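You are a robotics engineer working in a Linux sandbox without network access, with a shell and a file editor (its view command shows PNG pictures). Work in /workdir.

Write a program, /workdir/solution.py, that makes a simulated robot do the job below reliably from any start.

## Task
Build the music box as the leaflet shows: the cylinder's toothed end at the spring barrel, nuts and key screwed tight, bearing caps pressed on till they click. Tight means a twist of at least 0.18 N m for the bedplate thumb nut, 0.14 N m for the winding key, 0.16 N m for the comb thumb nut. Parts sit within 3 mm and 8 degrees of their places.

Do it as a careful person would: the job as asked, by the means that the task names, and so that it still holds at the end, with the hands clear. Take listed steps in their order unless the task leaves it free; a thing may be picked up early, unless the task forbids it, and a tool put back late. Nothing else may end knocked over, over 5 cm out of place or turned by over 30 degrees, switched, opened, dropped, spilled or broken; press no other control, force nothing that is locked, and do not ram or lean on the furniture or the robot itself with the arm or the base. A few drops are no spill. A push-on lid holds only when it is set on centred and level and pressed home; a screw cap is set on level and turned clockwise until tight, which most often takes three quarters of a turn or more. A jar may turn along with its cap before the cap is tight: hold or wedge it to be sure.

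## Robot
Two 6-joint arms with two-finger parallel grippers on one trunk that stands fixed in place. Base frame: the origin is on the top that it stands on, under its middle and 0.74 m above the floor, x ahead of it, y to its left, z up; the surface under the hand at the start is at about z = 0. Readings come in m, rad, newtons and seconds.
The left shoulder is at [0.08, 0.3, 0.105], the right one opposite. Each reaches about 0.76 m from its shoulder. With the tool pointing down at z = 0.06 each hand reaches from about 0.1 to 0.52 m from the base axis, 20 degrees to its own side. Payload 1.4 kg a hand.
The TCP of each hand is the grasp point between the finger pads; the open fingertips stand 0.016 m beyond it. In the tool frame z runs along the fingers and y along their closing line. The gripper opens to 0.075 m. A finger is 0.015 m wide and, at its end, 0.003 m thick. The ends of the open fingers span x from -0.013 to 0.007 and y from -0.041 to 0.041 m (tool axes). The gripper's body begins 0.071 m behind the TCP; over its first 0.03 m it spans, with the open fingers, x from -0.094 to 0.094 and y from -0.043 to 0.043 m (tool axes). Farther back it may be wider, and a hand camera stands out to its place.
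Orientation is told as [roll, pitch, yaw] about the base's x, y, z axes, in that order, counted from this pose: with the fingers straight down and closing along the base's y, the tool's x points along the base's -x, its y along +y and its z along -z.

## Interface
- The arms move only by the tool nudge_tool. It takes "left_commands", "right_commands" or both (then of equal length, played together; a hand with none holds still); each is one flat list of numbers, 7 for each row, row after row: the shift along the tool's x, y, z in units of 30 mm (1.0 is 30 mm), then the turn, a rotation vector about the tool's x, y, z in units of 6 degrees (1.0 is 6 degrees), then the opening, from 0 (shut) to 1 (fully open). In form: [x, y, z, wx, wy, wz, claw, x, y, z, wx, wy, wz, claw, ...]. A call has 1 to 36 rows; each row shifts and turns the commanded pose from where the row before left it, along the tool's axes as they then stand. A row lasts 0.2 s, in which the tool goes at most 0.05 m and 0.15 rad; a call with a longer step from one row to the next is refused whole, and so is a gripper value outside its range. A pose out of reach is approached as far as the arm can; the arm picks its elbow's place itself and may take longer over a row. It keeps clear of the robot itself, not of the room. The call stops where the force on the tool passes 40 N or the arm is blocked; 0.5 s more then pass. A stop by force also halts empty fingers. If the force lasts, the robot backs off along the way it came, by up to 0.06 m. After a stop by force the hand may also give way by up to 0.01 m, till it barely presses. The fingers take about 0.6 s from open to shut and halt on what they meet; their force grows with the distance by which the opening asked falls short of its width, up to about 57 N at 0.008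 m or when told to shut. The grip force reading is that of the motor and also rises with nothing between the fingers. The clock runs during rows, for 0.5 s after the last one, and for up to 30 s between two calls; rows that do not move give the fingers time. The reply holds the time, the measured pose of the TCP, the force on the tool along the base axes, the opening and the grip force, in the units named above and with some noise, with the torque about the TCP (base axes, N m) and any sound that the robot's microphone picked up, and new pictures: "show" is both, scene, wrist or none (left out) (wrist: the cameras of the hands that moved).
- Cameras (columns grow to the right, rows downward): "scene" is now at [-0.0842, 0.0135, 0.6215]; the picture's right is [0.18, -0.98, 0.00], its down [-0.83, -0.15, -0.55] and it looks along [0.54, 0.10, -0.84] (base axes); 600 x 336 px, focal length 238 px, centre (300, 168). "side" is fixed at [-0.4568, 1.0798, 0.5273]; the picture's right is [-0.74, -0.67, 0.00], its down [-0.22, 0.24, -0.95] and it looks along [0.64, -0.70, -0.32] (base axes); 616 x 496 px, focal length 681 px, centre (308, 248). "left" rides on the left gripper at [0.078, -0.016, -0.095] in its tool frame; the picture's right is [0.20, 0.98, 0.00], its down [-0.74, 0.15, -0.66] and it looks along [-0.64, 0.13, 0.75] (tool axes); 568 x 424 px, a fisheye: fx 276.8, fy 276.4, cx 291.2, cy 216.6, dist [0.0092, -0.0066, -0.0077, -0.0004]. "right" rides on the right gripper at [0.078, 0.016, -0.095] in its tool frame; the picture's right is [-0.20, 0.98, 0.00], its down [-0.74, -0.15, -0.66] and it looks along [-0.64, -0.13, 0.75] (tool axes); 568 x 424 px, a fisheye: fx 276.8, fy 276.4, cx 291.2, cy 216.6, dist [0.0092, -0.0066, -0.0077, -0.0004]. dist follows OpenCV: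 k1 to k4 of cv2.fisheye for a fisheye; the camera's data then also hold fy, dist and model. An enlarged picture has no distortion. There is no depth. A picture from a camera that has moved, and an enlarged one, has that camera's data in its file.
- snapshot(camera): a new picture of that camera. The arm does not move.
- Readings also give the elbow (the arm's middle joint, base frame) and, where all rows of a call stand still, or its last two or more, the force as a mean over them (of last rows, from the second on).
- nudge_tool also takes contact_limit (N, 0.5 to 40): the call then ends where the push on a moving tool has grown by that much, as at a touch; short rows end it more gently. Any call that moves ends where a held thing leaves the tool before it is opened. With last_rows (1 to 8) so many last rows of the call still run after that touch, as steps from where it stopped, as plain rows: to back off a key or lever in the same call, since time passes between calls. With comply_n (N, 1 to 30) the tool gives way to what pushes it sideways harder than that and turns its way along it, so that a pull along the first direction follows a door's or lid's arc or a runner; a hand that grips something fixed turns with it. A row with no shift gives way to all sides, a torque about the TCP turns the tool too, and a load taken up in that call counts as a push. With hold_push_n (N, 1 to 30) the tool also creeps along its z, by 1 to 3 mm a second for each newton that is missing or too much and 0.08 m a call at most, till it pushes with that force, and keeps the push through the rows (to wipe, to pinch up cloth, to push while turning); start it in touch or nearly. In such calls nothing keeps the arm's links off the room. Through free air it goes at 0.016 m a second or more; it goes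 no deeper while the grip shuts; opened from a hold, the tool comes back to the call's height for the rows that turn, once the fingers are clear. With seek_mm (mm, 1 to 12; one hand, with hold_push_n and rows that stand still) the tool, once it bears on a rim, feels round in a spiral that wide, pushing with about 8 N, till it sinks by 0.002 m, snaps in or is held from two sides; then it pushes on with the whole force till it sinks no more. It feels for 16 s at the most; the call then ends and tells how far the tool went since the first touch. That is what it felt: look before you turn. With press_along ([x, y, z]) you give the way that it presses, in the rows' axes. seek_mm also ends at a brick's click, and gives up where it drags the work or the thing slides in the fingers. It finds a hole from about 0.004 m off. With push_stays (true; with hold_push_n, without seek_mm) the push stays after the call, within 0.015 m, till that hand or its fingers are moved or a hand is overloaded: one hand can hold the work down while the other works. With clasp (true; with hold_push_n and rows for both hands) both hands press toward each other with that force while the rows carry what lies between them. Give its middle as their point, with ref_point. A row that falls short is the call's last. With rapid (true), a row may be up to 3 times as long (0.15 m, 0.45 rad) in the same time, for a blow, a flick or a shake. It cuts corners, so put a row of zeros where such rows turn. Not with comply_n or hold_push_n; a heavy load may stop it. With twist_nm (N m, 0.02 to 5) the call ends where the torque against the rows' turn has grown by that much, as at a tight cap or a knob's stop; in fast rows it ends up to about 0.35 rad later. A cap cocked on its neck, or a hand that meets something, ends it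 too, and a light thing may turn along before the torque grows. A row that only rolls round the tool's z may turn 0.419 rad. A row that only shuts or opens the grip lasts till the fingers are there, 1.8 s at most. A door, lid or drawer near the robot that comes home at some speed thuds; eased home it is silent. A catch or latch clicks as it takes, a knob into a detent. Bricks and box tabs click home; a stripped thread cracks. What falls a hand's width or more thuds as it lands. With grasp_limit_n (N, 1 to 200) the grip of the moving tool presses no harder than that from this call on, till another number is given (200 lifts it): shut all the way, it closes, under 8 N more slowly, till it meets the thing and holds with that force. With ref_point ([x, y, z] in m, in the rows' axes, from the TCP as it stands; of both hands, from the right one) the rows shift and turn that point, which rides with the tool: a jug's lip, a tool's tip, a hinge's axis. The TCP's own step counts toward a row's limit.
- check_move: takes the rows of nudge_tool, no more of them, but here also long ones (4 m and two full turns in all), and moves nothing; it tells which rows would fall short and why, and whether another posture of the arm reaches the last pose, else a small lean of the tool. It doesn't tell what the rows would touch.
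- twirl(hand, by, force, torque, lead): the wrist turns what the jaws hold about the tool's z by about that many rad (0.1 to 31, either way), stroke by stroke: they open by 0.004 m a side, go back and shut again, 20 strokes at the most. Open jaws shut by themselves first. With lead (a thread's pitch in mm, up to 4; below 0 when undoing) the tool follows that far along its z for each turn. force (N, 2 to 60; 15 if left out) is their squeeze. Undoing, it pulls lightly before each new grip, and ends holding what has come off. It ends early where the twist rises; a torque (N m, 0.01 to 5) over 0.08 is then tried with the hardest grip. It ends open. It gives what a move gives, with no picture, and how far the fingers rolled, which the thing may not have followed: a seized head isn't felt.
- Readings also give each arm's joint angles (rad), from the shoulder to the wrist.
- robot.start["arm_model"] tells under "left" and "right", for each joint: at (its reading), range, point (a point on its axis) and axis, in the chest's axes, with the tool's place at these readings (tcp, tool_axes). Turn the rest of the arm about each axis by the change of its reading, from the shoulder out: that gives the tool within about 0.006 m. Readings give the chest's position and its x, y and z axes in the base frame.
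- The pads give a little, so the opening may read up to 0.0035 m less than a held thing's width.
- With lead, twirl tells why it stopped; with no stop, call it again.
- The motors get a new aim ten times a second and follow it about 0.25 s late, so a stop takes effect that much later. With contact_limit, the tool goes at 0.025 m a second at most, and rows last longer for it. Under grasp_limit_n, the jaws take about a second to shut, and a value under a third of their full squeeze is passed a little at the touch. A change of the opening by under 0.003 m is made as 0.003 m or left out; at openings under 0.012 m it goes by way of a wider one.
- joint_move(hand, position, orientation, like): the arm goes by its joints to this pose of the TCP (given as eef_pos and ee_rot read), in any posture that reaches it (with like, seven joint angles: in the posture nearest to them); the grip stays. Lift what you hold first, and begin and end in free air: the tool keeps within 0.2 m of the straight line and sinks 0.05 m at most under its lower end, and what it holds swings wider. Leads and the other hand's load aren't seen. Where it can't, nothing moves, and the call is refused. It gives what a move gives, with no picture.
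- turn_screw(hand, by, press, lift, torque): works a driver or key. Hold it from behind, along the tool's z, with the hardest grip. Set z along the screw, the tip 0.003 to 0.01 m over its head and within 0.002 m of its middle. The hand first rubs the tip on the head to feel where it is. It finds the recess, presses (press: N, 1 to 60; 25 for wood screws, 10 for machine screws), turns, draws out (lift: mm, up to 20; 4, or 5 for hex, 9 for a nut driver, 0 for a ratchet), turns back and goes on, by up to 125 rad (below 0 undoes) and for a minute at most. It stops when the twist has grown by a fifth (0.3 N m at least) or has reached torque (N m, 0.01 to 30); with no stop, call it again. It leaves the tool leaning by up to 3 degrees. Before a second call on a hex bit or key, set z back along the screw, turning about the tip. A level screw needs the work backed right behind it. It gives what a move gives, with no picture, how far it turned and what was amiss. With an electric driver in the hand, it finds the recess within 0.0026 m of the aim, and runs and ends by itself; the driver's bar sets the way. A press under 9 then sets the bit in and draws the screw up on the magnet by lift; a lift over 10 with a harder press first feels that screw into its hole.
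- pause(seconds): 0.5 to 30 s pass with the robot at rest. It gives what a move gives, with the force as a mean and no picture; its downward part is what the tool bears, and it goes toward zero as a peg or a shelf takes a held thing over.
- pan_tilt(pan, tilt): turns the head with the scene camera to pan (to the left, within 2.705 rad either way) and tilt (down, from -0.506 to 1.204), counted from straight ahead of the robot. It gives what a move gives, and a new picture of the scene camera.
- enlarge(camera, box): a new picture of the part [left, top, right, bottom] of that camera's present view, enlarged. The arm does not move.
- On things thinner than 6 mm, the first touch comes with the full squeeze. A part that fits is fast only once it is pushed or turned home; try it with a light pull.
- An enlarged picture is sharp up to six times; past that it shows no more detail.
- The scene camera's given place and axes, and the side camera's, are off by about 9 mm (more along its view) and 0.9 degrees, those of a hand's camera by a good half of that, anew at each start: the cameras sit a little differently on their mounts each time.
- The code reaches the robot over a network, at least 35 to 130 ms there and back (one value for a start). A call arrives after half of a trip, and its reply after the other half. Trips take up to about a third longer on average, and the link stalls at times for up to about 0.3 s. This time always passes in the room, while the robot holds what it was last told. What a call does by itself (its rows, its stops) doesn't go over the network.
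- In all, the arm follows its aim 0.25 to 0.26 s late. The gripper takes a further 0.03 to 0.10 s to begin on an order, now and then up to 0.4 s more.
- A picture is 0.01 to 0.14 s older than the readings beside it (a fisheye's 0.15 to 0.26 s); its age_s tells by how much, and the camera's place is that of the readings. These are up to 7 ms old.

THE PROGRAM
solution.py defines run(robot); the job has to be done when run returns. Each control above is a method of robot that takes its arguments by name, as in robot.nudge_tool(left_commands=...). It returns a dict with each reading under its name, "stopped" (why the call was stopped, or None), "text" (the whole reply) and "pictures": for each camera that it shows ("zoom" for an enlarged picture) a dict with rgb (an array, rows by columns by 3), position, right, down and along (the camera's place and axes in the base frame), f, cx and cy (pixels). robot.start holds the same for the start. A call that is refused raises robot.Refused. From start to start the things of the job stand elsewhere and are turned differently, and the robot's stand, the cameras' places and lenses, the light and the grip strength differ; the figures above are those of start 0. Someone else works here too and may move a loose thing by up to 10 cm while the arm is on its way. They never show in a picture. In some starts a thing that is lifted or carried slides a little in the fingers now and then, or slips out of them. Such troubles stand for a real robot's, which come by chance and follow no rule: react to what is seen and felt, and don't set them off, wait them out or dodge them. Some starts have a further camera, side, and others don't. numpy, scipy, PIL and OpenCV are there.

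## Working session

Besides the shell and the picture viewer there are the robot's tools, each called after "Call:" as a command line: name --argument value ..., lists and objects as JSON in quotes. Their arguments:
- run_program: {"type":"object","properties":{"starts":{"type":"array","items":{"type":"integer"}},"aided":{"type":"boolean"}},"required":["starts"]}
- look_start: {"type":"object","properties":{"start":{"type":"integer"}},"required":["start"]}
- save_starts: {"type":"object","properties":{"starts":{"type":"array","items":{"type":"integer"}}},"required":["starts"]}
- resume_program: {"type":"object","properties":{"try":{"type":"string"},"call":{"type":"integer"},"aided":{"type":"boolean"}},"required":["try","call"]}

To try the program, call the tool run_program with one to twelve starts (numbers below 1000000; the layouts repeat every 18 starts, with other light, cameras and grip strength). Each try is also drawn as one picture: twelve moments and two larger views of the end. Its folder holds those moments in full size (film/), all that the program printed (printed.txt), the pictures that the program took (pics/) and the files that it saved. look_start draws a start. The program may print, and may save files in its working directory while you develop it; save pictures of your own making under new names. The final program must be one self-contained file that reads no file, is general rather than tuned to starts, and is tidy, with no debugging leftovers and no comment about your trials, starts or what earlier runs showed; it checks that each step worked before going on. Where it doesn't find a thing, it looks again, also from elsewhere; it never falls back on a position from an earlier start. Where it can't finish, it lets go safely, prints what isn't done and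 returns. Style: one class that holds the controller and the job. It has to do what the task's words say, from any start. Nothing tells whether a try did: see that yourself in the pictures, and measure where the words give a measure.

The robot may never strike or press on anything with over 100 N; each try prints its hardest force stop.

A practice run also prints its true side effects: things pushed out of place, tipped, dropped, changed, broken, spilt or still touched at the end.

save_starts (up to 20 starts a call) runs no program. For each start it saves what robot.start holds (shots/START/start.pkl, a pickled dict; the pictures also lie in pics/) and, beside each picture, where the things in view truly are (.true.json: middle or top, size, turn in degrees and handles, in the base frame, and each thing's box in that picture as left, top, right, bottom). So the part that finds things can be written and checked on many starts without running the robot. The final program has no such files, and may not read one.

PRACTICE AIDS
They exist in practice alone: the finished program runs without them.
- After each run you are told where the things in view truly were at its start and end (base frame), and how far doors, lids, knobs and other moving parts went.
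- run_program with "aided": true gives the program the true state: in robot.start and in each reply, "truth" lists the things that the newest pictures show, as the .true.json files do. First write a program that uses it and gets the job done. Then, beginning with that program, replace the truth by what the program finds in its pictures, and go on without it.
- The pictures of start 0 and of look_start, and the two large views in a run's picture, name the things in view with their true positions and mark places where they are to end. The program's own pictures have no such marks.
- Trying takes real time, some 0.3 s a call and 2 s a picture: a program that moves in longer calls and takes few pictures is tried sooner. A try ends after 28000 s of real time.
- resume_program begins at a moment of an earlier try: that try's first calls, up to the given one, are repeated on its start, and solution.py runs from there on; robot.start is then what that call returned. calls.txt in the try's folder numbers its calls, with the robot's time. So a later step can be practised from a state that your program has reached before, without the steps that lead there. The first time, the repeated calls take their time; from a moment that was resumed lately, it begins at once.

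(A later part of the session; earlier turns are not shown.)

```bash
cd /workdir && cat src/60_see.py src/70_plan.py
```

```text
    # ------------------------------------------------------------------------------------------------ seeing

    def zoom(self, eye, point, grain=0.0002):
        """An enlarged view around a point of the room, with about grain metres to a pixel there."""
        view, seen = eye.view, apply(inv(self.camera(eye)), point)
        half = view.size / 2 if eye is self.head else np.full(2, view.size[0] / 2)
        half = half / np.clip(np.linalg.norm(seen) / grain / view.focus[0], 1.6, 6)
        middle = np.clip(project(view, seen), half, view.size - half)
        reply = self.call('enlarge', camera=eye.name, box=[float(v) for v in (*(middle - half), *(middle + half))])
        return make_view(reply['pictures']['zoom'])

    def cover(self, eye, thing):
        """The solids that may hide a thing from a camera, in that camera's frame."""
        back = inv(self.camera(eye))
        pieces = [placed(other.model, back @ self.place_of(other)) for other in self.things
                  if other is not thing and other.state != 'lost' and (other is not self.base or thing.state == 'loose')
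                  and np.linalg.norm(self.place_of(other)[:3, 3] - self.place_of(thing)[:3, 3])
                  < other.model.radius + thing.model.radius + 0.05]
        return join(*pieces).solids + self.robot_solids(eye)

    def robot_solids(self, eye):
        """The robot's hands and links, in a camera's frame."""
        back, solids = inv(self.camera(eye)), []
        for arm in self.arms.values():
            hand = placed(hand_model(round(self.width(arm) / MM)), back @ self.tool(arm)).solids
            joints = apply(back, forward(arm.name, arm.q)[1]) / MM
            links = [hull(np.vstack([a + LINK, b + LINK])).solids[0] for a, b in zip(joints[:3], joints[1:4])]
            solids += hand[:-1] + links[:2] if arm is eye else hand + links
        return solids

    def search_fit(self, piece, view, seen, doubt, cover):
        """Fits a shape whose outline may lie many pixels from where it is expected."""
        best, random = None, np.random.default_rng(0)
        starts = [seen] + [nudged(seen, twist) for twist in random.multivariate_normal(np.zeros(6), doubt, 24)]
        edges = visible_edges(piece, seen, view, cover)
        if len(edges.weight) < 8:
            return fit_pose(piece, [view], seen, doubt, cover)
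        J = np.c_[edges.gain, np.cross(edges.points, edges.gain)]
        reach = 3 * np.sqrt(np.einsum('ni,ij,nj->n', J, doubt, J).max())
        if reach < 7:
            return fit_pose(piece, [view], seen, doubt, cover, reaches=(7, 4, 3, 2))
        slid = [slide_search(piece, M, view, min(reach, 40), cover) for M in starts[:int(reach)]]
        for _, start in sorted(slid, key=lambda s: -s[0])[:3]:
            fit = fit_pose(piece, [view], seen, doubt, cover, start, (8, 6, 4, 3, 2))
            if best is None or fit.share > best.share:
                best = fit
            if best.share > 0.75:
                break
        return best

    def measure(self, eye, thing, close=None, least=0.5):
        """Fits a thing (None: the fingers) in the camera's last picture, and in the enlarged one if that is given,
        and learns from it. False if it is not there."""
        seen, H = self.expect(eye, thing)
        piece = finger_edges(self.width(eye) / MM) if thing is None else thing.model
        cover = () if thing is None else self.cover(eye, thing)
        size = 0.04 if thing is None else thing.model.radius
        noise = spread([0.00015] * 3, [0.001 + 0.0002 / size] * 3)
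        noise[:3, :3] += np.outer(*[inv(seen)[:3, 3] * (0.001 + 0.00005 / size)] * 2)
        doubt = H @ self.doubt @ H.T + noise
        fit = self.search_fit(piece, eye.view, seen, doubt, cover)
        if close is not None:
            fit = fit_pose(piece, [eye.view, close], seen, doubt, cover, fit.pose, (6, 4, 3, 2))
        miss = gap(seen, fit.pose)
        fit.surprise = np.sqrt(miss @ np.linalg.solve(doubt, miss))
        if fit.share < least or fit.count < 20 or fit.surprise > 7:
            return False
        self.learn(eye, thing, fit, noise)
        return True

    def colours(self, eye, view):
        """The view's colours as they differ from the table's."""
        if view.tones is None:
            tones = np.log(cv2.GaussianBlur(np.asarray(view.rgb, np.float32), (0, 0), 0.7) + 4)
            view.tones = np.dstack([tones[..., 0] - tones[..., 1], tones[..., 2] - tones[..., 1], tones[..., 1]])
        if eye.name not in self.table_colour:
            points = apply(inv(self.camera(eye)), TABLE[30:110:2, 90:290:2].reshape(-1, 3))
            tones = pick_colours(view.tones, project(view, points[in_picture(view, points)]))
            self.table_colour[eye.name] = np.median(tones[np.argsort(tones @ [1, 0.3, 0])[:len(tones) // 3]], axis=0)
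        return view.tones - np.float32(self.table_colour[eye.name])

    def likeness(self, eye, view, colour):
        """How likely each pixel is to have this colour (None: the table's)."""
        if colour not in view.likeness:
            tones = self.colours(eye, view)
            bare = np.exp(-0.5 * np.square((tones - np.float32([0, 0, -0.1])) / np.float32([0.05, 0.07, 0.4])).sum(-1))
            if colour is None:
                view.likeness[colour] = bare / (bare + 0.03)
            else:
                middle, sigma = np.float32(COLOURS[colour])
                own = np.exp(-0.5 * np.square((tones - middle) / sigma).sum(-1))
                view.likeness[colour] = own / (own + 2 * bare + 0.01)
        return view.likeness[colour]

    def quality(self, eye, view, thing, fit, cover):
        """How well a fitted outline holds the thing's colour inside it, and no more of it outside."""
        edges = visible_edges(thing.model, fit.pose, view, cover)
        if edges.weight.sum() < 15:
            return 0.0
        step = edges.across * (1.5 + 0.0012 * np.linalg.norm(edges.gain, axis=1))[:, None]
        beyond = apply(inv(fit.pose), rays(view, edges.pixels + 1.5 * step))
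        outer = edges.weight * ~hidden(thing.model.solids, beyond, inv(fit.pose)[:3, 3], 0)
        likeness = self.likeness(eye, view, thing.colour)
        inside, outside = (outer @ pick_colours(likeness, edges.pixels + k * step) / (outer.sum() + 1e-9) for k in (-1, 1.5))
        whole = visible_edges(thing.model, fit.pose, view).weight.sum()
        return fit.share * np.sqrt(inside) * (1 - outside) ** 2 * min(1.0, 1.5 * edges.weight.sum() / whole)

    def spots(self, eye, view, thing, near):
        """Places on the table that show enough of the thing's colour and are not accounted for."""
        back = inv(self.camera(eye))
        size = np.prod(np.ptp(thing.model.points, axis=0)) ** (1 / 3)
        grid = TABLE + Z * min(0.015, np.ptp(apply(thing.rests[0], thing.model.points)[:, 2]) * 0.7)
        seen = apply(back, grid)
        amount = pick_colours(self.likeness(eye, view, thing.colour), project(view, seen)) * in_picture(view, seen, 2)
        amount = cv2.GaussianBlur(amount.astype(np.float32), (0, 0), 0.35 * size / 0.005)
        peaks = (amount == cv2.dilate(amount, np.ones((5, 5)))) & (amount > 0.1)
        if near is not None:
            peaks &= np.linalg.norm(TABLE[..., :2] - near[:2], axis=-1) < 0.14
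        points = grid[peaks][np.argsort(-amount[peaks])]
        points = points[np.min([np.linalg.norm(points - arm_foot(hand), axis=1) for hand in SIDE], axis=0) < 0.75]
        known = [placed(piece.model, back @ piece.place) for piece in self.world(eye, [thing])]
        return points[~hidden(join(*known).solids + self.robot_solids(eye), apply(back, points), np.zeros(3), 0.002)][:8]

    def try_spot(self, eye, view, thing, spot, rest):
        """The best fit of a thing that lies on the table at about spot, with its quality."""
        back, model = inv(self.camera(eye)), thing.model
        middle = apply(rest, model.middle) * [1, 1, 0]
        grain = np.linalg.norm(apply(back, spot)) / view.focus[0]
        blur = float(np.clip(round(max(0.0015, 0.02 * model.radius) / grain), 1, 4))
        fold = thing.fold if rest[2, 2] > 0.9 else 1
        count = int(2 * np.pi * model.radius / (3 * blur * grain * fold)) + 1 if fold else 1
        starts = [back @ pose(turn(Z * yaw), spot * [1, 1, 0]) @ shifted(rest, -middle)
                  for yaw in np.arange(count) * 2 * np.pi / max(fold, 1) / count]
        cover, best = self.robot_solids(eye), (0.0, None)
        cover = [s for s in cover if hidden([s], apply(back, spot)[None], np.zeros(3), model.radius)[0]]
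        slid = [slide_search(model, M, view, (0.006 + 0.25 * model.radius) / grain, cover, blur) for M in starts]
        for _, start in sorted(slid, key=lambda s: -s[0])[:3]:
            axes = adjoint(pose(rest[:3, :3].T))
            doubt = axes @ spread(0.005, 0.005, 0.003, 0.03, 0.03, 0.15) @ axes.T
            start = self.laid_down(inv(back) @ start, inv(back)[:3, 3], rest)
            fit = fit_pose(model, [view], back @ start, doubt, cover, reaches=(int(3 * blur) + 2, 4, 3, 2))
            best = max(best, (self.quality(eye, view, thing, fit, cover), fit), key=lambda b: b[0])
        return best

    @staticmethod
    def laid_down(M, eye, rest):
        """The pose in which a thing rests on the table on the line from eye through M."""
        R = M[:3, :3] @ rest[:3, :3].T
        sight = M[:3, 3] - eye
        return pose(turn(Z * np.arctan2(R[1, 0] - R[0, 1], R[0, 0] + R[1, 1])) @ rest[:3, :3],
                    eye + sight * (rest[2, 3] - eye[2]) / sight[2])

    def scan(self, eye, views, things, near=None, least=0.3):
        """Looks for lost things in views of one camera, the largest first, and notes those that are found."""
        for thing in sorted(things, key=lambda t: -t.model.radius):
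            found = [(*self.try_spot(eye, view, thing, spot, rest), view, spot, rest) for view in views
                     for spot in self.spots(eye, view, thing, near) for rest in thing.rests]
            rivals = [other for other in self.things if other.state == 'lost' and other.colour == thing.colour
                      and 0.5 < other.model.radius / thing.model.radius < 1]
            for quality, fit, view, spot, rest in sorted(found, key=lambda f: -f[0]):
                if quality < least:
                    break
                if all(self.try_spot(eye, view, other, spot, other.rests[0])[0] < quality for other in rivals):
                    C = self.camera(eye)
                    self.put(thing, self.laid_down(C @ fit.pose, C[:3, 3], rest), 0.03, 0.2)
                    self.learn(eye, thing, fit, spread([0.001] * 3, [0.01 + 0.001 / thing.model.radius] * 3))
                    thing.state, thing.quality = 'loose', quality
                    break

    def lost(self):
        return [thing for thing in self.things if thing.state == 'lost']

    def survey(self, swing):
        """Swings the arms aside and looks over the table with the head."""
        for arm in self.arms.values():
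            self.park(arm, swing)
        for pan in (0.35, -0.3, 1.0, -0.95):
            self.call('pan_tilt', pan=pan, tilt=0.95)
            self.scan(self.head, [self.head.view], [thing for thing in self.lost() if thing.model.radius > 0.1])
            foot = self.camera(self.head)[:3, 3] * [1, 1, 0]
            views = [self.zoom(self.head, foot + out * heading(pan), np.hypot(out, 0.62) / 700) for out in (0.3, 0.62)]
            seen = apply(inv(self.camera(self.head)), TABLE)
            bare = pick_colours(self.likeness(self.head, self.head.view, None), project(self.head.view, seen))
            self.table_map = np.maximum(self.table_map, bare * in_picture(self.head.view, seen))
            if self.base.state != 'lost':
                self.scan(self.head, views, self.lost())

    def viewpoints(self, arm, point, distances, leans=(-0.3, 0.0, 0.3, 0.55), margin=0.03, rise=0.3):
        """Reachable tool poses, with their joint readings, from which the hand's camera sees point above its fingers."""
        toward = np.arctan2(*(point - arm_foot(arm.name))[1::-1])
        poses = []
        for yaw, lean, far in itertools.product(toward + np.linspace(-1.8, 1.8, 13), leans, distances):
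            G = tool_pose(np.zeros(3), yaw, lean)
            poses.append(shifted(G, point - apply(G @ self.mount(arm), unit(np.array([0, -rise, 1])) * far)))
        poses, world = np.array(poses), self.world(arm)
        joints = self.joints_for(arm, poses)
        return [(G, q) for G, q in zip(poses, joints) if comfort(arm.name, q) > 0.08 and self.room(arm, G, world) > margin]

    def calibrate(self, arm):
        """Looks at the base from several sides, until the arm's errors are known."""
        middle = apply(self.place_of(self.base), [0, 0, 0.03])
        options = self.viewpoints(arm, middle, (0.26, 0.32, 0.4), margin=0.045)
        for roll, pitch in ((0, 0.3), (-1.3, 0), (1.3, 0), (0, -0.3), (0.7, 0.55), (-0.7, 0.55)):
            def cost(option):
                G, q = option
                return abs(q[5] - roll) + abs(q[1:4].sum() - np.pi + pitch) + 8 * np.linalg.norm(G[:3, 3] - middle)
            self.travel(arm, options.pop(int(np.argmin([cost(option) for option in options])))[0], look=True)
            self.measure(arm, None, self.zoom(arm, apply(self.tool(arm), [0, 0, -0.01])) if roll == 0 else None, 0.7)
            self.measure(arm, self.base)

    # ------------------------------------------------------------------------------------------------ planning

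    def first(self, kind):
        return next(thing for thing in self.things if thing.kind == kind)

    def seats(self, step, thing):
        """All the poses in which a thing would sit right, in its host's frame."""
        return step.seat @ (yaws(24) if step.free else thing.likes)

    def effort(self, thing, places, steps):
        """How awkward it is to hold a thing at places, by arm and by grip, where the hand also has to make each of
        the given steps from there. Infinite where it cannot be done."""
        G = places[..., None, :, :] @ np.array([grip.pose for grip in thing.grips])
        lowest = (G[..., 2, :3] @ hand_model(40).points.T).min(-1) + G[..., 2, 3]
        usable = (lowest > 0.0005) & (G[..., 2, 2] < -0.5)
        out = np.full((*usable.shape, 2), np.inf)
        G = G[usable]
        for number, arm in enumerate(self.arms.values()):
            joints = [self.joints_for(arm, M) for M in (G, *[move(G) for move in steps])]
            room = np.min([comfort(arm.name, q) for q in joints], axis=0)
            cost = np.where(room > 0.02, 0.1 / room.clip(0.02) + 0.5 * joints[0][:, 4] ** 2 + 6 * (1 + G[:, 2, 2]), np.inf)
            for _, M in [failure for failure in self.failures if failure[0] is arm]:
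                cost += 3 * np.exp(-np.square((G - M)[:, :3] / [0.4, 0.4, 0.4, 0.03]).sum((1, 2)))
            out[usable, number] = cost
        return out.reshape(*usable.shape[:-1], -1)

    def crowding(self, arm, thing, grip, place, seated):
        """A cost that grows as the open hand comes near other things, with the thing held at place."""
        G, world = place @ grip.pose, self.world(arm, [thing])
        hand = hand_model(round(min(grip.width + CLEAR, FULL_OPENING) / MM))
        room = min(distance(hand, G, piece.model, piece.place) for piece in world)
        if not seated:
            room = min(room, *[distance(thing.model, place, piece.model, piece.place) + 0.004 for piece in world])
        if room < 0.0002:
            return np.inf
        return max(0, 0.005 / room - 0.5) + max(0, 3 - 100 * distance(hand, G, FIXTURES, at()))

    def free_places(self, thing):
        """Poses in which a thing could be set down for a while."""
        bare = cv2.distanceTransform((cv2.medianBlur(self.table_map.astype(np.float32), 5) > 0.5).astype(np.uint8), cv2.DIST_L2, 3)
        spots, room = TABLE[::6, ::6].reshape(-1, 3), bare[::6, ::6].ravel() * 0.005
        for piece in self.world(None, [thing]):
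            room = np.minimum(room, clearance(piece.model.solids, apply(inv(piece.place), spots + 0.008 * Z)))
        out = np.array([np.linalg.norm(spots - arm_foot(hand), axis=1) for hand in SIDE])
        good = (room > 0.6 * thing.model.radius + 0.02) & (out.min(0) > 0.18) & (out.min(0) < 0.46)
        order = np.argsort(-(np.minimum(room, 0.07) + 0.05 * (out.max(0) < 0.5) - 0.1 * np.abs(out.min(0) - 0.33))[good])
        turns = yaws(1 if len(thing.likes) > 8 and thing.kind != 'cylinder' else 12)
        return [pose(p=spot) @ swing @ rest for spot in spots[good][order[:90]] for swing in turns for rest in thing.rests]

    def plan(self, step, thing, relays=()):
        """The cheapest way from where a thing lies to its seat, as a cost and a list of carries. It may be set down
        at the relays, to be taken up in another way or by the other hand."""
        seats = self.place_of(self.first(step.host)) @ self.seats(step, thing)
        lying = np.array([self.place_of(thing), *relays])[:, None] @ thing.likes
        holds = [(grip, arm) for grip in thing.grips for arm in self.arms.values()]
        over = [lambda G: shifted(G, Z * (step.depth + 0.01))]
        places = [*lying, seats]
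        costs = [*self.effort(thing, lying, [lambda G: G @ at(z=-35), lambda G: shifted(G, 0.012 * Z)]),
                 self.effort(thing, seats, over) + [0 if grip.final else np.inf for grip, _ in holds]]
        least, checked = np.array([cost.min(0) for cost in costs]), set()
        while True:
            ahead, choices = least[-1], []
            for _ in range(2 if relays else 0):
                onward = least[:-1] + CARRY + ahead
                via = np.vstack([least[:-1] + onward.min(1)[:, None], least[-1]])
                via[0] = np.inf
                ahead, choices = via.min(0), [(via.argmin(0), onward.argmin(1)), *choices]
            total = least[0] + CARRY + ahead
            if not np.isfinite(total.min()):
                return np.inf, []
            hold, start, visits = total.argmin(), 0, []
            for ends, next_holds in [*choices, (np.full(len(holds), len(lying)), None)]:
                visits += [(place, costs[place][:, hold].argmin(), hold) for place in (start, ends[hold])]
                if ends[hold] == len(lying):
                    break
                start, hold = ends[hold], next_holds[ends[hold]]
            if checked.issuperset(visits):
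                return total.min(), [Record(grip=holds[hold][0], arm=holds[hold][1], like=thing.likes[like], variant=variant,
                                            goal=places[end][variant], last=end == len(lying))
                                     for (_, like, hold), (end, variant, _) in zip(visits[::2], visits[1::2])]
            for place, like, hold in set(visits) - checked:
                grip, arm = holds[hold]
                costs[place][like, hold] += self.crowding(arm, thing, grip, places[place][like], place == len(lying))
                least[place] = costs[place].min(0)
                checked.add((place, like, hold))

    def choose(self, step):
        """The loose thing to use for a step, and its carries."""
        things = [thing for thing in self.things if thing.kind == step.kind and thing.state == 'loose']
        plans = [(*self.plan(step, thing), thing) for thing in things]
        if min(plan[0] for plan in plans) > 9:
            plans = [(*self.plan(step, thing, self.free_places(thing)), thing) for thing in things]
        _, carries, thing = min(plans, key=lambda plan: plan[0])
        return thing, carries
```

```bash
cd /workdir && cat src/80_act.py src/90_job.py
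```

```text
    # ------------------------------------------------------------------------------------------------ handling

    def middle(self, thing):
        return apply(self.place_of(thing), thing.model.middle)

    def blur(self, arm, thing):
        """How far a thing may be from where the hand's camera expects it."""
        H = self.expect(arm, thing)[1][:3]
        return np.sqrt(np.trace(H @ self.doubt @ H.T))

    def study(self, arm, thing):
        """Measures a thing in the picture that was just taken, and enlarged."""
        return self.measure(arm, thing, self.zoom(arm, self.middle(thing), max(0.00014, thing.model.radius / 260)))

    def clear_way(self, arm):
        for other in self.arms.values():
            if other is not arm:
                self.park(other)

    def take(self, thing, carry):
        """Picks a thing up. False if the plan has to be made again."""
        arm, grip = carry.arm, carry.grip
        self.clear_way(arm)
        arm.opening = min(1.0, (grip.width + CLEAR) / FULL_OPENING)
        planned = self.place_of(thing)
        for back in (75, 32)[int(self.blur(arm, thing) < 0.005):]:
            if not self.travel(arm, self.place_of(thing) @ carry.like @ grip.pose @ at(z=-back), look=True):
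                return self.failed(arm, planned @ carry.like @ grip.pose)
            if not self.study(arm, thing):
                thing.state = 'lost'
                return False
        goal = self.place_of(thing) @ carry.like @ grip.pose
        self.settle(arm, goal @ at(z=-24), within=(0.002, 0.002, 0.003, 0.03, 0.03, 0.03), tries=2)
        self.drive(arm, self.line_to(arm, goal), 0.5)
        self.settle(arm, goal, within=(0.0012, 0.0012, 0.0012, 0.02, 0.02, 0.03), tries=3)
        before = self.tool(arm)
        self.grip(arm, 0)
        if abs(self.width(arm) + 0.0015 - grip.width) > 0.004:
            self.let_go(arm, grip.width)
            return self.failed(arm, goal)
        self.hold(arm, thing, inv(before) @ self.place_of(thing), carry.like @ grip.pose)
        self.drive(arm, self.line_to(arm, shifted(self.tool(arm), 0.02 * Z)), 0.4, look=True, free=False)
        return self.still_held(arm)

    def failed(self, arm, G):
        """Remembers a pose of the tool that did not work, so that later plans avoid it."""
        self.failures.append((arm, G))
        return False

    def hold(self, arm, thing, in_hand, grip):
        """Notes that the fingers have centred and squared a thing between them."""
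        miss = gap(np.eye(4), in_hand @ grip) * [1, 0, 1, 0, 1, 0]
        thing.host, thing.state, arm.held, arm.grasp = arm, 'held', thing, grip
        thing.home = inv(self.mount(arm)) @ nudged(np.eye(4), miss) @ inv(grip)
        self.loosen(arm, 1.0)

    def loosen(self, arm, factor):
        """Allows for the held thing to lie differently in the fingers."""
        thing, frame = arm.held, adjoint(arm.grasp @ at(z=10))
        thing.home = nudged(thing.home, self.error(thing.name))
        self.believe(thing.name, frame @ spread(0.0015 * factor, 0.0007, 0.0015 * factor, 0.015, 0.025 * factor, 0.015) @ frame.T)

    def still_held(self, arm, close=None):
        """Measures the held thing in the fingers; gives it up for lost if it is not there."""
        thing = arm.held
        if self.width(arm) > 0.005:
            close = close or self.zoom(arm, self.middle(thing), max(0.00012, thing.model.radius / 260))
            for factor in (2, 5, None):
                if self.measure(arm, thing, close):
                    return True
                if factor:
                    self.loosen(arm, factor)
        self.put(thing, self.place_of(thing), 0.03, 0.3)
        thing.state, arm.held = 'lost', None
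        return False

    def let_go(self, arm, width, back=0.03):
        """Opens the fingers and draws them off."""
        arm.held = None
        self.grip(arm, width + CLEAR)
        self.drive(arm, self.line_to(arm, self.tool(arm) @ at(z=-back / MM)), 0.5, look=True, free=False)

    def seat_pose(self, step, variant):
        return self.place_of(self.first(step.host)) @ self.seats(step, step.thing)[variant]

    def sight(self, arm, step, variant):
        """Measures the held thing and its host in one picture."""
        close = self.zoom(arm, apply(self.seat_pose(step, variant), Z * step.depth), 0.00016)
        hosts = [self.base] + [thing for thing in (self.bedplate, self.first('governor')) if thing.state == 'fitted']
        seen = [self.measure(arm, host, close, 0.4) for host in hosts if host.kind != 'governor' or step.host == 'governor']
        return self.still_held(arm, close) and any(seen)

    def offset(self, arm, seat):
        """How far the held thing is from its seat, along and about the axes of the room."""
        M = self.place_of(arm.held)
        return np.r_[M[:3, 3] - seat[:3, 3], turn_vector(M[:3, :3] @ seat[:3, :3].T)]

    def lever(self, arm):
        """How far the TCP sinks for a turn of the shoulder."""
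        G, points, _ = forward(arm.name, arm.q)
        return (G[:3, 3] - points[1]) @ heading(arm.q[0])

    def line_up(self, arm, step, variant):
        """Holds the part just over its seat, so that the shoulder alone will lower it into the mouth."""
        size = arm.held.model.radius
        within = np.r_[0.0005, 0.0005, 0.0012, [min(0.02, 0.002 / size)] * 2, 0.0007 / size]
        if len(arm.held.likes) > 8 and arm.held.kind != 'cylinder' or step.free:
            within[5] = 0.05
        for attempt in range(5):
            if not self.sight(arm, step, variant):
                return False
            inside = self.in_hand(arm)
            q = self.joints_for(arm, shifted(self.seat_pose(step, variant), Z * (step.depth - 0.001)) @ inv(inside))
            goal = self.tool(arm, q - np.eye(6)[1] * 0.005 / self.lever(arm))
            before = arm.q
            self.settle(arm, goal, inside[:3, 3], within)
            if attempt and np.abs(arm.q - before).max() < 0.008:
                return True
            self.play(arm, [], look=True)
        return True

    def lower(self, arm, step, variant):
        """Lets the lined-up part down. True if it went as far as it should by itself."""
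        seat = self.seat_pose(step, variant)
        self.drive(arm, [arm.q + np.eye(6)[1] * (0.005 + min(step.depth - step.stop, 0.007)) / self.lever(arm)], 0.3, free=False)
        if self.offset(arm, seat)[2] > max(step.depth - 0.0045, step.stop + 0.0025):
            return False
        goal = shifted(seat, self.offset(arm, seat)[:3] * [0.5, 0.5, 0] + Z * (step.stop - 0.002))
        self.drive(arm, self.line_to(arm, goal @ inv(self.in_hand(arm))), 0.25, free=False)
        return self.bear(arm, arm.held.weight + 3, seat) < step.stop + 0.0025

    def bear(self, arm, force, seat):
        """Presses the held part down with about force, and gives its height over the seat."""
        arm.push = force
        self.drive(arm, [arm.q], 0.15, free=False)
        return self.offset(arm, seat)[2]

    def press(self, arm, seat):
        """Presses a cap harder and harder until it clicks."""
        for force in (10, 17, 24, 31, 38):
            self.bear(arm, force, seat)
            if 'click' in self.reading['text']:
                return True
        return False

    def insert(self, step, carry):
        """Takes the held part to its seat and leaves it there. True if it is seen to sit right."""
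        arm, thing, variant = carry.arm, step.thing, carry.variant
        self.travel(arm, shifted(self.seat_pose(step, variant), Z * (step.depth + 0.012)) @ inv(self.in_hand(arm)), look=True)
        for attempt in range(4):
            if not self.line_up(arm, step, variant):
                return False
            seat = self.seat_pose(step, variant)
            down = self.lower(arm, step, variant) and (not step.click or self.press(arm, seat))
            if arm.push:
                self.bear(arm, thing.weight if down else 0, seat)
            arm.push = 0
            if down:
                break
            self.drive(arm, self.line_to(arm, shifted(seat, Z * (step.depth + 0.008)) @ inv(self.in_hand(arm))), 0.3, True, False)
        else:
            return False
        host = self.first(step.host)
        self.put(thing, shifted(self.seats(step, thing)[variant], Z * step.stop), 0.001, 0.03, host, (0.0015, 0.02))
        self.let_go(arm, carry.grip.width)
        return self.sits(arm, step)

    def sits(self, arm, step, rise=None):
        """Whether the part shows on its seat, or the given height over it, in the picture that was just taken."""
        thing = step.thing
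        close = self.zoom(arm, self.middle(thing), max(0.00016, thing.model.radius / 260))
        for host in (self.base, self.bedplate):
            if host is not thing:
                self.measure(arm, host, close, 0.4)
        if not self.measure(arm, thing, close, 0.4):
            return False
        M = inv(self.place_of(thing.host)) @ self.place_of(thing)
        step.rise = M[2, 3] - step.seat[2, 3]
        swing = np.linalg.norm(M[:3, :3] - self.seats(step, thing)[:, :3, :3], axis=(1, 2)).min() / np.sqrt(2)
        askew = np.linalg.norm(M[:2, 2]) if len(self.seats(step, thing)) > 8 and thing.kind != 'cylinder' else swing
        return np.linalg.norm((M - step.seat)[:2, 3]) < 0.0025 and step.rise < step.stop + 0.002 and askew < 0.14

    def set_down(self, carry):
        """Puts the held thing on the table."""
        arm, thing = carry.arm, carry.arm.held
        self.travel(arm, shifted(carry.goal, 0.014 * Z) @ inv(self.in_hand(arm)), look=True)
        if not self.still_held(arm):
            return
        self.settle(arm, shifted(carry.goal, 0.008 * Z) @ inv(self.in_hand(arm)), within=(0.004, 0.004, 0.003, 0.02, 0.02, 0.06))
        goal = shifted(carry.goal, self.offset(arm, carry.goal)[:3] * [1, 1, 0])
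        self.drive(arm, self.line_to(arm, shifted(goal, -0.003 * Z) @ inv(self.in_hand(arm))), 0.2, free=False)
        if thing.weight:
            self.bear(arm, thing.weight, goal)
        arm.push = 0
        self.put(thing, goal, 0.003, 0.08)
        self.let_go(arm, carry.grip.width)
        if not self.study(arm, thing):
            thing.state = 'lost'

    # ------------------------------------------------------------------------------------------------ screwing

    def turning_pose(self, thing, yaw):
        """The tool on a nut or key, leaning so that the wrist is over the thread."""
        return tool_pose(apply(self.place_of(thing), thing.grips[0].point), yaw, TURNING_LEAN) @ at(z=-13)

    def arc(self, arm, thing):
        """The longest run of yaws, clockwise, through which a hand can turn a thing."""
        toward = np.arctan2(*(self.middle(thing) - arm_foot(arm.name))[1::-1])
        options, world = toward + np.arange(2.0, -2.01, -0.1), self.world(arm, [thing])
        poses = np.array([self.turning_pose(thing, yaw) for yaw in options])
        good = comfort(arm.name, self.joints_for(arm, poses)) > 0.08
        good[good] = [self.room(arm, G, world, thing.grips[0].width + 0.01) > 0.002 for G in poses[good]]
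        runs = [list(run) for fine, run in itertools.groupby(range(len(good)), good.__getitem__) if fine]
        return options[max(runs, key=len, default=[])]

    def roll(self, arm, thing, yaws, pace, **options):
        route = [self.joints_for(arm, self.turning_pose(thing, yaw)) for yaw in yaws]
        return self.drive(arm, route, pace, free=False, **options, **({'rapid': True} if pace > 1 else {}))

    def yaw_of(self, arm, near):
        G = self.tool(arm)
        return near + np.angle(complex(G[1, 1], -G[0, 1]) * np.exp(-1j * near))

    def twist(self, arm):
        return self.reading[arm.name + '_torque'][2]

    def screw(self, step):
        """Turns a nut or the key home, stroke by stroke. True once it has borne well over its torque on its seat."""
        thing, width = step.thing, step.thing.grips[0].width
        arm, arc = max([(arm, self.arc(arm, thing)) for arm in self.arms.values()], key=lambda pair: len(pair[1]))
        self.clear_way(arm)
        arm.opening, yaw, known = (width + 0.014) / FULL_OPENING, None, 0
        for stroke in range(int(60 / max(1.0, 0.1 * len(arc)))):
            look = known <= 0 or step.rise < 0.0015
            if yaw is None:
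                self.travel(arm, shifted(self.turning_pose(thing, arc[0]), 0.02 * Z), look=True)
            else:
                self.roll(arm, thing, [*arc[arc > yaw][::-1]], 3, look=look)
            if look:
                self.put(thing, nudged(thing.home, self.error(thing.name)), 0.0004, 0.02, thing.host, (0.002, 0.01))
                if not self.sits(arm, step):
                    return False
                known = 3
            self.settle(arm, self.turning_pose(thing, arc[0]), within=(0.003, 0.003, 0.002, 0.04, 0.04, 0.2), tries=3)
            self.grip(arm, 0)
            free = self.roll(arm, thing, arc[1:], 3 if step.rise > 0.0012 else 0.8, twist_nm=0.25)
            yaw = arc[-1] if free else self.yaw_of(arm, arc.mean())
            tight = step.rise < 0.0012 and not free and self.tighten(arm, thing, yaw, arc[-1], step.torque + 0.2)
            yaw = self.yaw_of(arm, arc.mean())
            sunk = (arc[0] - yaw) / (2 * np.pi) * PITCH
            step.rise, thing.home, known = step.rise - sunk, shifted(thing.home, -sunk * Z), known - 1
            if tight:
                self.let_go(arm, width - 0.002)
                return self.sits(arm, step) and step.rise < 0.0012
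            self.grip(arm, width + 0.014)
        return False

    def tighten(self, arm, thing, start, end, torque):
        """Turns on in small steps until the wrist has felt torque twice running."""
        felt = []
        for yaw in np.arange(start, end - 0.1, -0.06)[1:14]:
            self.roll(arm, thing, [yaw], 0.6)
            felt.append(self.twist(arm))
            if min(felt[-2:]) > torque and len(felt) > 1:
                self.roll(arm, thing, [self.yaw_of(arm, yaw) + 0.01], 0.6)
                return True
        return False
    # ------------------------------------------------------------------------------------------------ the job

    def do(self, step):
        """Carries out one step of the leaflet. False if it could not be done."""
        for attempt in range(10):
            step.thing, carries = self.choose(step)
            if not self.take(step.thing, carries[0]):
                continue
            if not carries[0].last:
                self.set_down(carries[0])
            else:
                return self.insert(step, carries[0]) and (not step.torque or self.screw(step))
        return False
```

```bash
cd /workdir && cat dev/harness.py dev/probe.py dev/x_e.py dev/x_a.py dev/show.py dev/lib.py dev/t_plan.py dev/a13.py
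```

```text
# ======== dev harness ========
import pickle, sys, time, json
np.set_printoptions(precision=2, suppress=True, linewidth=200)
LOG = []; TXT = open('trace.txt', 'w'); NOW = Record(n=0, tag='', t0=time.time(), truth={})
def note(*a): print('[%d]' % NOW.n, *a, file=TXT, flush=True)
USUAL = ('clock', 'left_', 'right_', 'left joints', 'right joints', 'chest', 'head pan', 'truth')
def nm(t): return '%s#%d' % t.name if t else 'fingers'
class Dev(MusicBoxBuilder):
    def call(self, name, **kw):
        t = time.time(); r = super().call(name, **kw); NOW.n += 1
        e = {a: b for a, b in r.items() if a not in ('pictures',)}
        e.update(name=name, tag=NOW.tag, kw={a: b for a, b in kw.items() if 'commands' not in a}, n=NOW.n, pics={}, real=time.time() - t,
                 rows=max([len(b) // 7 for a, b in kw.items() if 'commands' in a] + [0]))
        for c, p in r.get('pictures', {}).items():
            e['pics'][c] = {a: b for a, b in p.items() if a != 'rgb'}; e['pics'][c]['file'] = 'p%04d_%s.png' % (NOW.n, c)
            cv2.imwrite(e['pics'][c]['file'], p['rgb'][..., ::-1])
        if r.get('pictures'): self.snap(e)
        e['tool'] = {h: self.tool(a) for h, a in self.arms.items()}; e['aim'] = {h: a.aim for h, a in self.arms.items()}
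        if r.get('truth'): NOW.truth = r['truth']
        if name not in ('enlarge', 'snapshot'):
            for l in r['text'].split('\n'):
                if l.strip() and not l.startswith(USUAL) and 'picture' not in l: note('TEXT', l[:300])
        LOG.append(e); return r
    def snap(self, e):
        e['cam'] = {eye.name: self.camera(eye) for eye in (self.head, *self.arms.values())}
        e['mount'] = {h: self.mount(a) for h, a in self.arms.items()}
        e['things'] = {t.name: (t.state, self.place_of(t)) for t in self.things if t.state != 'lost'}
    def search_fit(self, *a):
        self._fit = super().search_fit(*a); return self._fit
    def learn(self, eye, thing, fit, noise):
        seen = self.expect(eye, thing)[0]; super().learn(eye, thing, fit, noise); self._fit = fit
        LOG[-1].setdefault('fits', []).append((eye.name, thing.name if thing else None, fit.pose, fit.share)); self.snap(LOG[-1])
        d = gap(seen, fit.pose); R = (self.camera(eye) @ seen)[:3, :3]
        note('  see', eye.name[0], nm(thing), '%.2f n%d s%.1f' % (fit.share, fit.count, getattr(fit, 'surprise', 0)), (np.r_[R @ d[:3], R @ d[3:]] * 1e3).round(1))
    def measure(self, eye, thing, *a, **k):
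        ok = super().measure(eye, thing, *a, **k)
        if not ok: note('  MISS', eye.name, nm(thing), 'share %.2f n %d' % (self._fit.share, self._fit.count))
        return ok
    def settle(self, arm, goal, *a, **k):
        n = NOW.n; r = super().settle(arm, goal, *a, **k); G = self.tool(arm)
        note('  settle %d calls %.1f' % (NOW.n - n, r), ((G[:3, 3] - goal[:3, 3]) * 1e3).round(1)); return r
    def choose(self, step):
        t = time.time(); thing, carries = super().choose(step)
        note('plan', nm(thing), '%.1fs' % (time.time() - t), *['%s lean %.0f -> %s;' % (c.arm.name, np.degrees(np.arccos(np.clip(-(c.goal @ c.grip.pose)[2, 2], -1, 1))), c.goal[:3, 3]) for c in carries]); return thing, carries
    def lower(self, arm, step, v):
        seat = self.seat_pose(step, v); a = self.offset(arm, seat) * 1e3; r = super().lower(arm, step, v); note('lower', r, a.round(1), '->', (self.offset(arm, seat) * 1e3).round(1), self.force(arm)[:3]); return r
    def bear(self, arm, f, seat):
        r = super().bear(arm, f, seat); note('  bear %.0f: %.1f' % (f, r * 1e3), self.force(arm)[:3]); return r
    def sits(self, arm, step, *a):
        r = super().sits(arm, step, *a); th = step.thing; M = inv(self.place_of(th.host)) @ self.place_of(th); note('sits', r, ((M - step.seat)[:3, 3] * 1e3).round(2), (M[:2, 2] * 1e3).round(0)); return r
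    def roll(self, arm, *a, **k):
        r = super().roll(arm, *a, **k)
        if arm.opening == 0: note('  roll', r, 'tz %.2f' % self.twist(arm))
        return r
    def take(self, thing, c):
        r = super().take(thing, c); note('took', r, self.width(c.arm), self.force(c.arm)[:3]); return r
    def save(self, name=None):
        pickle.dump(LOG, open('log.pkl', 'wb'))
        if name:
            note('CHECKPOINT', name, 'clock', self.reading['clock'], 'real %.0f' % (time.time() - NOW.t0))
            d = {k: v for k, v in vars(self).items() if k not in ('robot', '_fit', 'reading')}
            keep = [(e, e.view) for e in (self.head, *self.arms.values())]
            for e, _ in keep: e.view = None
            pickle.dump(d, open('state_%d.pkl' % NOW.n, 'wb'))
            for e, v in keep: e.view = v
    @classmethod
    def resume(cls, robot, run, n):
        s = cls.__new__(cls); vars(s).update(pickle.load(open('/workdir/runs/%s/state_%d.pkl' % (run, n), 'rb'))); s.robot, s.reading = robot, robot.start; NOW.n = n
        for old, fresh in zip(s.things, make_things()):
            vars(old).update({k: v for k, v in vars(fresh).items() if k not in ('state', 'home', 'host')})
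        for old, fresh in zip(s.steps, make_steps()): vars(old).update({k: v for k, v in vars(fresh).items() if k not in ('thing', 'rise') or k not in vars(old)})
        for a in s.arms.values(): vars(a).setdefault('push', 0.0)
        return s
    def force(self, arm): return np.r_[self.reading[arm.name + '_wrist_force'], self.reading[arm.name + '_torque']]
def truth_pose(t, thing):
    R = turn(Z * np.radians(t['yaw'])) @ thing.rests[0][:3, :3]
    P = thing.model.points; return pose(R, np.array(t['centre']) - R @ ((P.min(0) + P.max(0)) / 2))
NAMES = {'spring barrel': 'barrel', 'pinned cylinder': 'cylinder', 'steel comb': 'comb', 'governor fan': 'fan', 'bedplate thumb nut': 'bedplate nut', 'winding key': 'key', 'bearing cap': 'cap', 'comb thumb nut': 'comb nut'}
def use_truth(s, truth, sig=0.002):
    for t in truth:
        th = next(x for x in s.things if x.kind == NAMES.get(t['name'], t['name']) and x.state == 'lost'); s.put(th, truth_pose(t, th), sig, 0.02)
def probe(s,arm,step,variant,extra=0.006,inc=0.003):
    seat=lambda: s.seat_pose(step,variant); off=lambda: s.offset(arm,seat())*1e3
    note('hover',off(),s.force(arm))
    q0=arm.q.copy(); e2=np.eye(6)[1]/s.lever(arm)
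    for k in (0.003,0.006,0.009,0.012):
        s.drive(arm,[np.r_[arm.q[0],(q0+e2*k)[1],arm.q[2:]]],0.3,free=False); note(' J2',k,off(),s.force(arm))
def descend(s,arm,step,variant,to,inc=0.003):
    seat=s.seat_pose(step,variant); off=lambda: s.offset(arm,seat)*1e3; z=off()[2]*MM; lat=off()*MM*[1,1,0,0,0,0]
    while z>to:
        z-=inc; s.drive(arm,[s.joints_for(arm,shifted(seat,lat[:3]+Z*z)@inv(s.in_hand(arm)))],0.3,free=False); note(' down %.1f'%(z*1e3),off(),s.force(arm))

def bring(s,step):
    for _ in range(4):
        thing,carries=s.choose(step); step.thing=thing; c=carries[0]; arm=c.arm
        ok=s.take(thing,c); note('took',ok,s.width(arm),s.force(arm))
        if ok and c.last: break
        if ok: s.set_down(c)
    v=c.variant
    s.travel(arm,shifted(s.seat_pose(step,v),Z*(step.depth+0.012))@inv(s.in_hand(arm)),look=True)
    note('lined',s.line_up(arm,step,v)); s.cur=(arm,v); s.save('lined'); return arm,v
def tyaw(s,arm): return np.arctan2(*(-s.tool(arm)[1::-1,0]))
def creep(s,arm,th,yaw,end,inc,most,word):
    while yaw>end:
        yaw-=inc; q=s.joints_for(arm,s.turning_pose(th,yaw)); rate=(q-s.joints_for(arm,s.turning_pose(th,yaw+0.02)))/0.02
        s.drive(arm,[q],0.6,free=False); tau=(STIFFNESS*(q-arm.q))@rate
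        note(' yaw %.2f lag %.0f tau %.2f tz %.2f'%(yaw,(tyaw(s,arm)-yaw)*1e3,tau,s.force(arm)[5]),[t['yaw'] for t in NOW.truth if word in t['name'] and t['centre'][2]>0.03])
        if tau>most or 'crack' in s.reading['text']: return True
def run(robot):
    s = Dev.resume(robot,'019_start13',217)
    try:
        arm=s.arms['left']; arm.trim*=0; s.let_go(arm,0.026)
        for k in (3,4):
            ok=s.do(s.steps[k]); s.save('step %d %s'%(k,ok))
            if not ok: break
    finally: s.save()
def run(robot):
    s = Dev(robot)
    try:
        for arm in s.arms.values(): s.resync(arm)
        old=pickle.load(open('/workdir/runs/012_start13/state_206.pkl','rb'))
        s.table_map=old['table_map']; B=pickle.load(open('/workdir/runs/012_start13/log.pkl','rb'))[-2]
        B=[e for e in pickle.load(open('/workdir/runs/012_start13/log.pkl','rb')) if 'things' in e][-1]['things']['base'][1]
        s.put(s.base,at(*(B[:2,3]/MM),6,np.arctan2(B[1,0],B[0,0])),0.01,0.02,level=(0.003,0.003))
        use_truth(s,json.load(open('/workdir/shots/13/pics/000_scene.true.json'))['things'])
        for h in ('right','left'):
            s.park(s.arms['left' if h=='right' else 'right']); s.calibrate(s.arms[h])
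            note('errors',*[s.error(h,k)*1e3 for k in ('joints','foot','mount')])
        s.save('calibrated')
        step=s.steps[0]; thing,carries=s.choose(step); step.thing=thing; c=carries[0]; arm=c.arm
        note('F',s.force(arm)); ok=s.take(thing,c); note('took',ok,s.width(arm),s.force(arm),s.place_of(thing)[2]*1e3,s.place_of(s.base)[:3,3]*1e3)
        s.save('took')
    finally: s.save()
"""show.py run n1 n2 ... [-k kinds] : pictures of those calls with model overlays"""
from lib import *
run=sorted(glob.glob('/workdir/runs/%s*'%sys.argv[1]))[0]; log={e['n']:e for e in pickle.load(open(run+'/log.pkl','rb'))}; T={t.name:t for t in make_things()}; ims=[]; raw='-r' in sys.argv
size=int(os.environ.get('S',568))
for n in [int(a) for a in sys.argv[2:] if a.isdigit()]:
    e=log[n]
    for c in e['pics']:
        v=load(run,e,c); k=n
        while c=='zoom' and not [x for x in log[k]['pics'] if x!='zoom']: k-=1
        eye=e['kw']['camera'] if c=='zoom' else c
        if eye not in e['cam']: continue
        last=log[max(j for j in log if j<=n and 'left_eef_pos' in log[j])]
        items=[(T[a].model,inv(e['cam'][eye])@M) for a,(st,M) in e['things'].items()]
        cov=placed(hand_model(round(last[eye+'_grip_width']*1e3)),inv(e['mount'][eye])).solids[:-1] if eye in SIDE else []
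        im=np.ascontiguousarray(v.rgb[...,::-1])
        for j,(p,M) in enumerate([] if raw else items):
            S=visible_edges(p,M,v,cov+[x for i,(q,N) in enumerate(items) if i!=j for x in placed(q,N).solids])
            for (u,w),d in zip(S.pixels-0.5,S.across): cv2.line(im,(int(16*(u-d[1]*1.5)),int(16*(w+d[0]*1.5))),(int(16*(u+d[1]*1.5)),int(16*(w-d[0]*1.5))),[(0,0,255),(255,255,0),(255,0,255),(0,255,255)][j%4],1,cv2.LINE_AA,4)
        if eye in SIDE: im=np.ascontiguousarray(im[::-1,::-1])
        im=cv2.resize(im,None,fx=size/im.shape[1],fy=size/im.shape[1],interpolation=cv2.INTER_AREA)
        cv2.putText(im,str(n),(4,16),0,0.55,(255,255,255),2); ims.append(im)
cv2.imwrite('/workdir/dev/m1.png',montage(ims,int(os.environ.get('C',3))))
"""dev access to the sources + tools"""
import glob, pickle, sys, os
for _f in sorted(glob.glob('/workdir/src/[0-4]*.py')): exec(compile(open(_f).read(),_f,'exec'))
from mont import montage
np.set_printoptions(precision=2,suppress=True,linewidth=170)
def load(run,e,cam):
    p=dict(e['pics'][cam]); p['rgb']=cv2.imread(run+'/'+p['file'])[...,::-1]; v=make_view(p); v.C=camera_pose(p); return v
def draw(view,items,cover=(),sc=1,im=None,crop=None):
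    im=cv2.resize(np.ascontiguousarray(view.rgb[...,::-1]),None,fx=sc,fy=sc,interpolation=cv2.INTER_CUBIC) if im is None else im; allp=[]
    for k,(piece,M) in enumerate(items):
        S=visible_edges(piece,M,view,cover); col=[(0,0,255),(255,255,0),(255,0,255),(0,255,255)][k%4]; allp.append(S.pixels*sc)
        for (u,v),n in zip(S.pixels*sc-0.5,S.across): cv2.line(im,(int(16*(u-n[1]*1.5)),int(16*(v+n[0]*1.5))),(int(16*(u+n[1]*1.5)),int(16*(v-n[0]*1.5))),col,1,cv2.LINE_AA,4)
    if crop and len(allp[0]):
        c=(allp[0].min(0)+allp[0].max(0))/2; im=cv2.getRectSubPix(im,(crop,crop),(float(round(c[0]))+.5*(crop%2==0),float(round(c[1]))+.5*(crop%2==0)))
    return im
def bundle(make,par,free,groups,L=3,iters=3,verbose=True,psig=2.0):
    """groups: Records with M (camera frame), M0, doubt, views, cover, optional arg. make(par,arg)."""
    par=dict(par); p0=dict(par); nf=len(free)
    for it in range(iters):
        per=[]; cache={}
        for g in groups:
            a=getattr(g,'arg',None)
            if a not in cache: cache[a]=(make(par,a),[make({**par,k:par[k]+0.02},a) for k in free])
            sh,var=cache[a]; Js=[];Jd=[];r=[];w=[]; eye=inv(g.M)[:3,3]; O=[outline_of(v,eye)[0] for v in var]
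            for p in g.views:
                S=visible_edges(sh,g.M,p,g.cover)
                if len(S.weight)==0: continue
                d,q=match_edges(p,S,L)
                Jd.append(np.stack([((o[S.index]-S.points)*S.gain).sum(1)/0.02 for o in O],1)); Js.append(np.c_[S.gain,np.cross(S.points,S.gain)]); r.append(d); w.append(q*S.weight)
            per.append([np.vstack(Js),np.clip(np.vstack(Jd),-60,60),np.concatenate(r),np.concatenate(w),np.zeros(6)] if Js else [np.zeros((0,6)),np.zeros((0,nf)),np.zeros(0),np.zeros(0),np.zeros(6)])
        y=np.zeros(nf)
        for c in (L,L*0.5,max(0.6,L*0.25),max(0.6,L*0.15)):
            H=np.eye(nf)/psig**2; b=np.array([p0[k]-par[k] for k in free])/psig**2; keep=[]
            for g,(J,D,r,w,x) in zip(groups,per):
                e=r-J@x-D@y; k=w/(1+(e/c)**2)**2; W0=np.linalg.inv(g.doubt); x0=gap(g.M0,g.M)
                A=np.linalg.inv(J.T@(J*k[:,None])+W0); B=J.T@(D*k[:,None]); a=J.T@(k*r)-W0@x0
                H+=D.T@(D*k[:,None])-B.T@A@B; b+=D.T@(k*r)-B.T@A@a; keep.append((A,B,a))
            y=np.linalg.solve(H,b)
            for q,(A,B,a) in zip(per,keep): q[4]=A@(a-B@y)
        for g,q in zip(groups,per): g.M=nudged(g.M,q[4]); e=q[2]-q[0]@q[4]-q[1]@y; g.share=((np.abs(e)<1.2)*(q[3]>0)).mean() if len(e) else 0
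        for k,v in zip(free,y): par[k]+=v
    e=np.concatenate([(r-J@x-D@y)[w>0] for J,D,r,w,x in per]); sd=np.sqrt(np.diag(np.linalg.inv(H)))
    if verbose: print('mad %.2f'%np.median(np.abs(e)),' '.join('%s=%.2f(%.2f)'%(k,par[k],s) for k,s in zip(free,sd)))
    return par
import sys,os,pickle,json; os.chdir('/tmp'); exec(open('/workdir/solution.py').read())
class R: pass
r=R(); r.start=pickle.load(open('/workdir/shots/13/start.pkl','rb')); s=Dev(r)
s.table_map=pickle.load(open('/workdir/runs/012_start13/state_206.pkl','rb'))['table_map']
B=[e for e in pickle.load(open('/workdir/runs/012_start13/log.pkl','rb')) if 'things' in e][-1]['things']['base'][1]; print(B[:3,3])
s.put(s.base,at(*(B[:2,3]/MM),6,np.arctan2(B[1,0],B[0,0])),0.01,0.02)
use_truth(s,json.load(open('/workdir/shots/13/pics/000_scene.true.json'))['things'])
print([(t.kind,len(t.grips)) for t in s.things])
for step in s.steps:
    th,c=s.choose(step); s.put(th,step.seat,0.001,0.01,s.first(step.host))
print(open('trace.txt').read())
from a12 import *
run='runs/012_start13'; log=pickle.load(open(run+'/log.pkl','rb')); T=make_things()
def part_groups(name,shape0):
    G=[]
    for i,e in enumerate(log):
        if e['tag']==name and 'zoom' in e['pics'] and log[i-1]['pics'] and not(name=='key' and e['n']>186):
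            le=log[i-1]; h=list(le['pics'])[0]; z=load(run,e,'zoom'); M0=inv(e['cam'][h])@e['things'][name][1]; cov=own_cover(le,h,[x for x in log[:i] if 'left_eef_pos' in x][-1])
            d=spread([.01]*3,[.015]*3); best=max((slide_search(shape0,nudged(M0,np.r_[unit(inv(M0)[:3,3])*k,0,0,0]),z,110,cov,3.0) for k in (-.016,-.012,-.008,-.004,0,.004,.008,.012,.016)),key=lambda s:s[0])
            M1=pose(M0[:3,:3],best[1][:3,3]); f=fit_pose(shape0,[z],M1,d,cov,reaches=(14,10,8,6,4))
            G.append(Record(M=f.pose,M0=M1,doubt=d,views=[z],cover=cov,C=e['cam'][h]))
    return G
JOBS={'cylinder':(cylinder_shape,{},['drum']),'comb':(comb_shape,{},['hole_x','near']),'left comb nut':(nut_shape,dict(radius=11.5),['radius']),'left bedplate nut':(nut_shape,dict(radius=13),['radius']),
 'large bell':(bell_shape,dict(radius=25),['radius','top']),'middle bell':(bell_shape,dict(radius=21.5),['radius','top']),'small bell':(bell_shape,dict(radius=18),['radius','top']),'fan':(fan_shape,{},['span','top']),'governor':(governor_shape,{},['half','pin_top']),
 'left cap':(cap_shape,{},['top']),'key':(key_shape,{},['span','top']),'barrel':(barrel_shape,{},['radius','top'])}
ims=[]
for name in sys.argv[1:] or JOBS:
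    f,kw,fixed=JOBS[name]; par={**defaults(f),**kw}; G=part_groups(name,f(**par)); print(name,len(G),end=' ')
    if 'nut' in name: fixed=fixed+['top']
    for L in (12,8,5,3): par=bundle(lambda d,a:f(**d),par,[k for k in par if k not in fixed],G,L,2,L<4)
    print('   share',np.array([g.share for g in G]),'z',np.array([(g.C@g.M)[2,3] for g in G])*1e3)
    for g in (G[0],G[-1]): ims.append(cv2.resize(draw(g.views[0],[(f(**par),g.M)],g.cover,1,crop=560 if name in('cylinder','comb') else 300),(300,300),interpolation=cv2.INTER_AREA))
cv2.imwrite('dev/m1.png',montage(ims,6))
```

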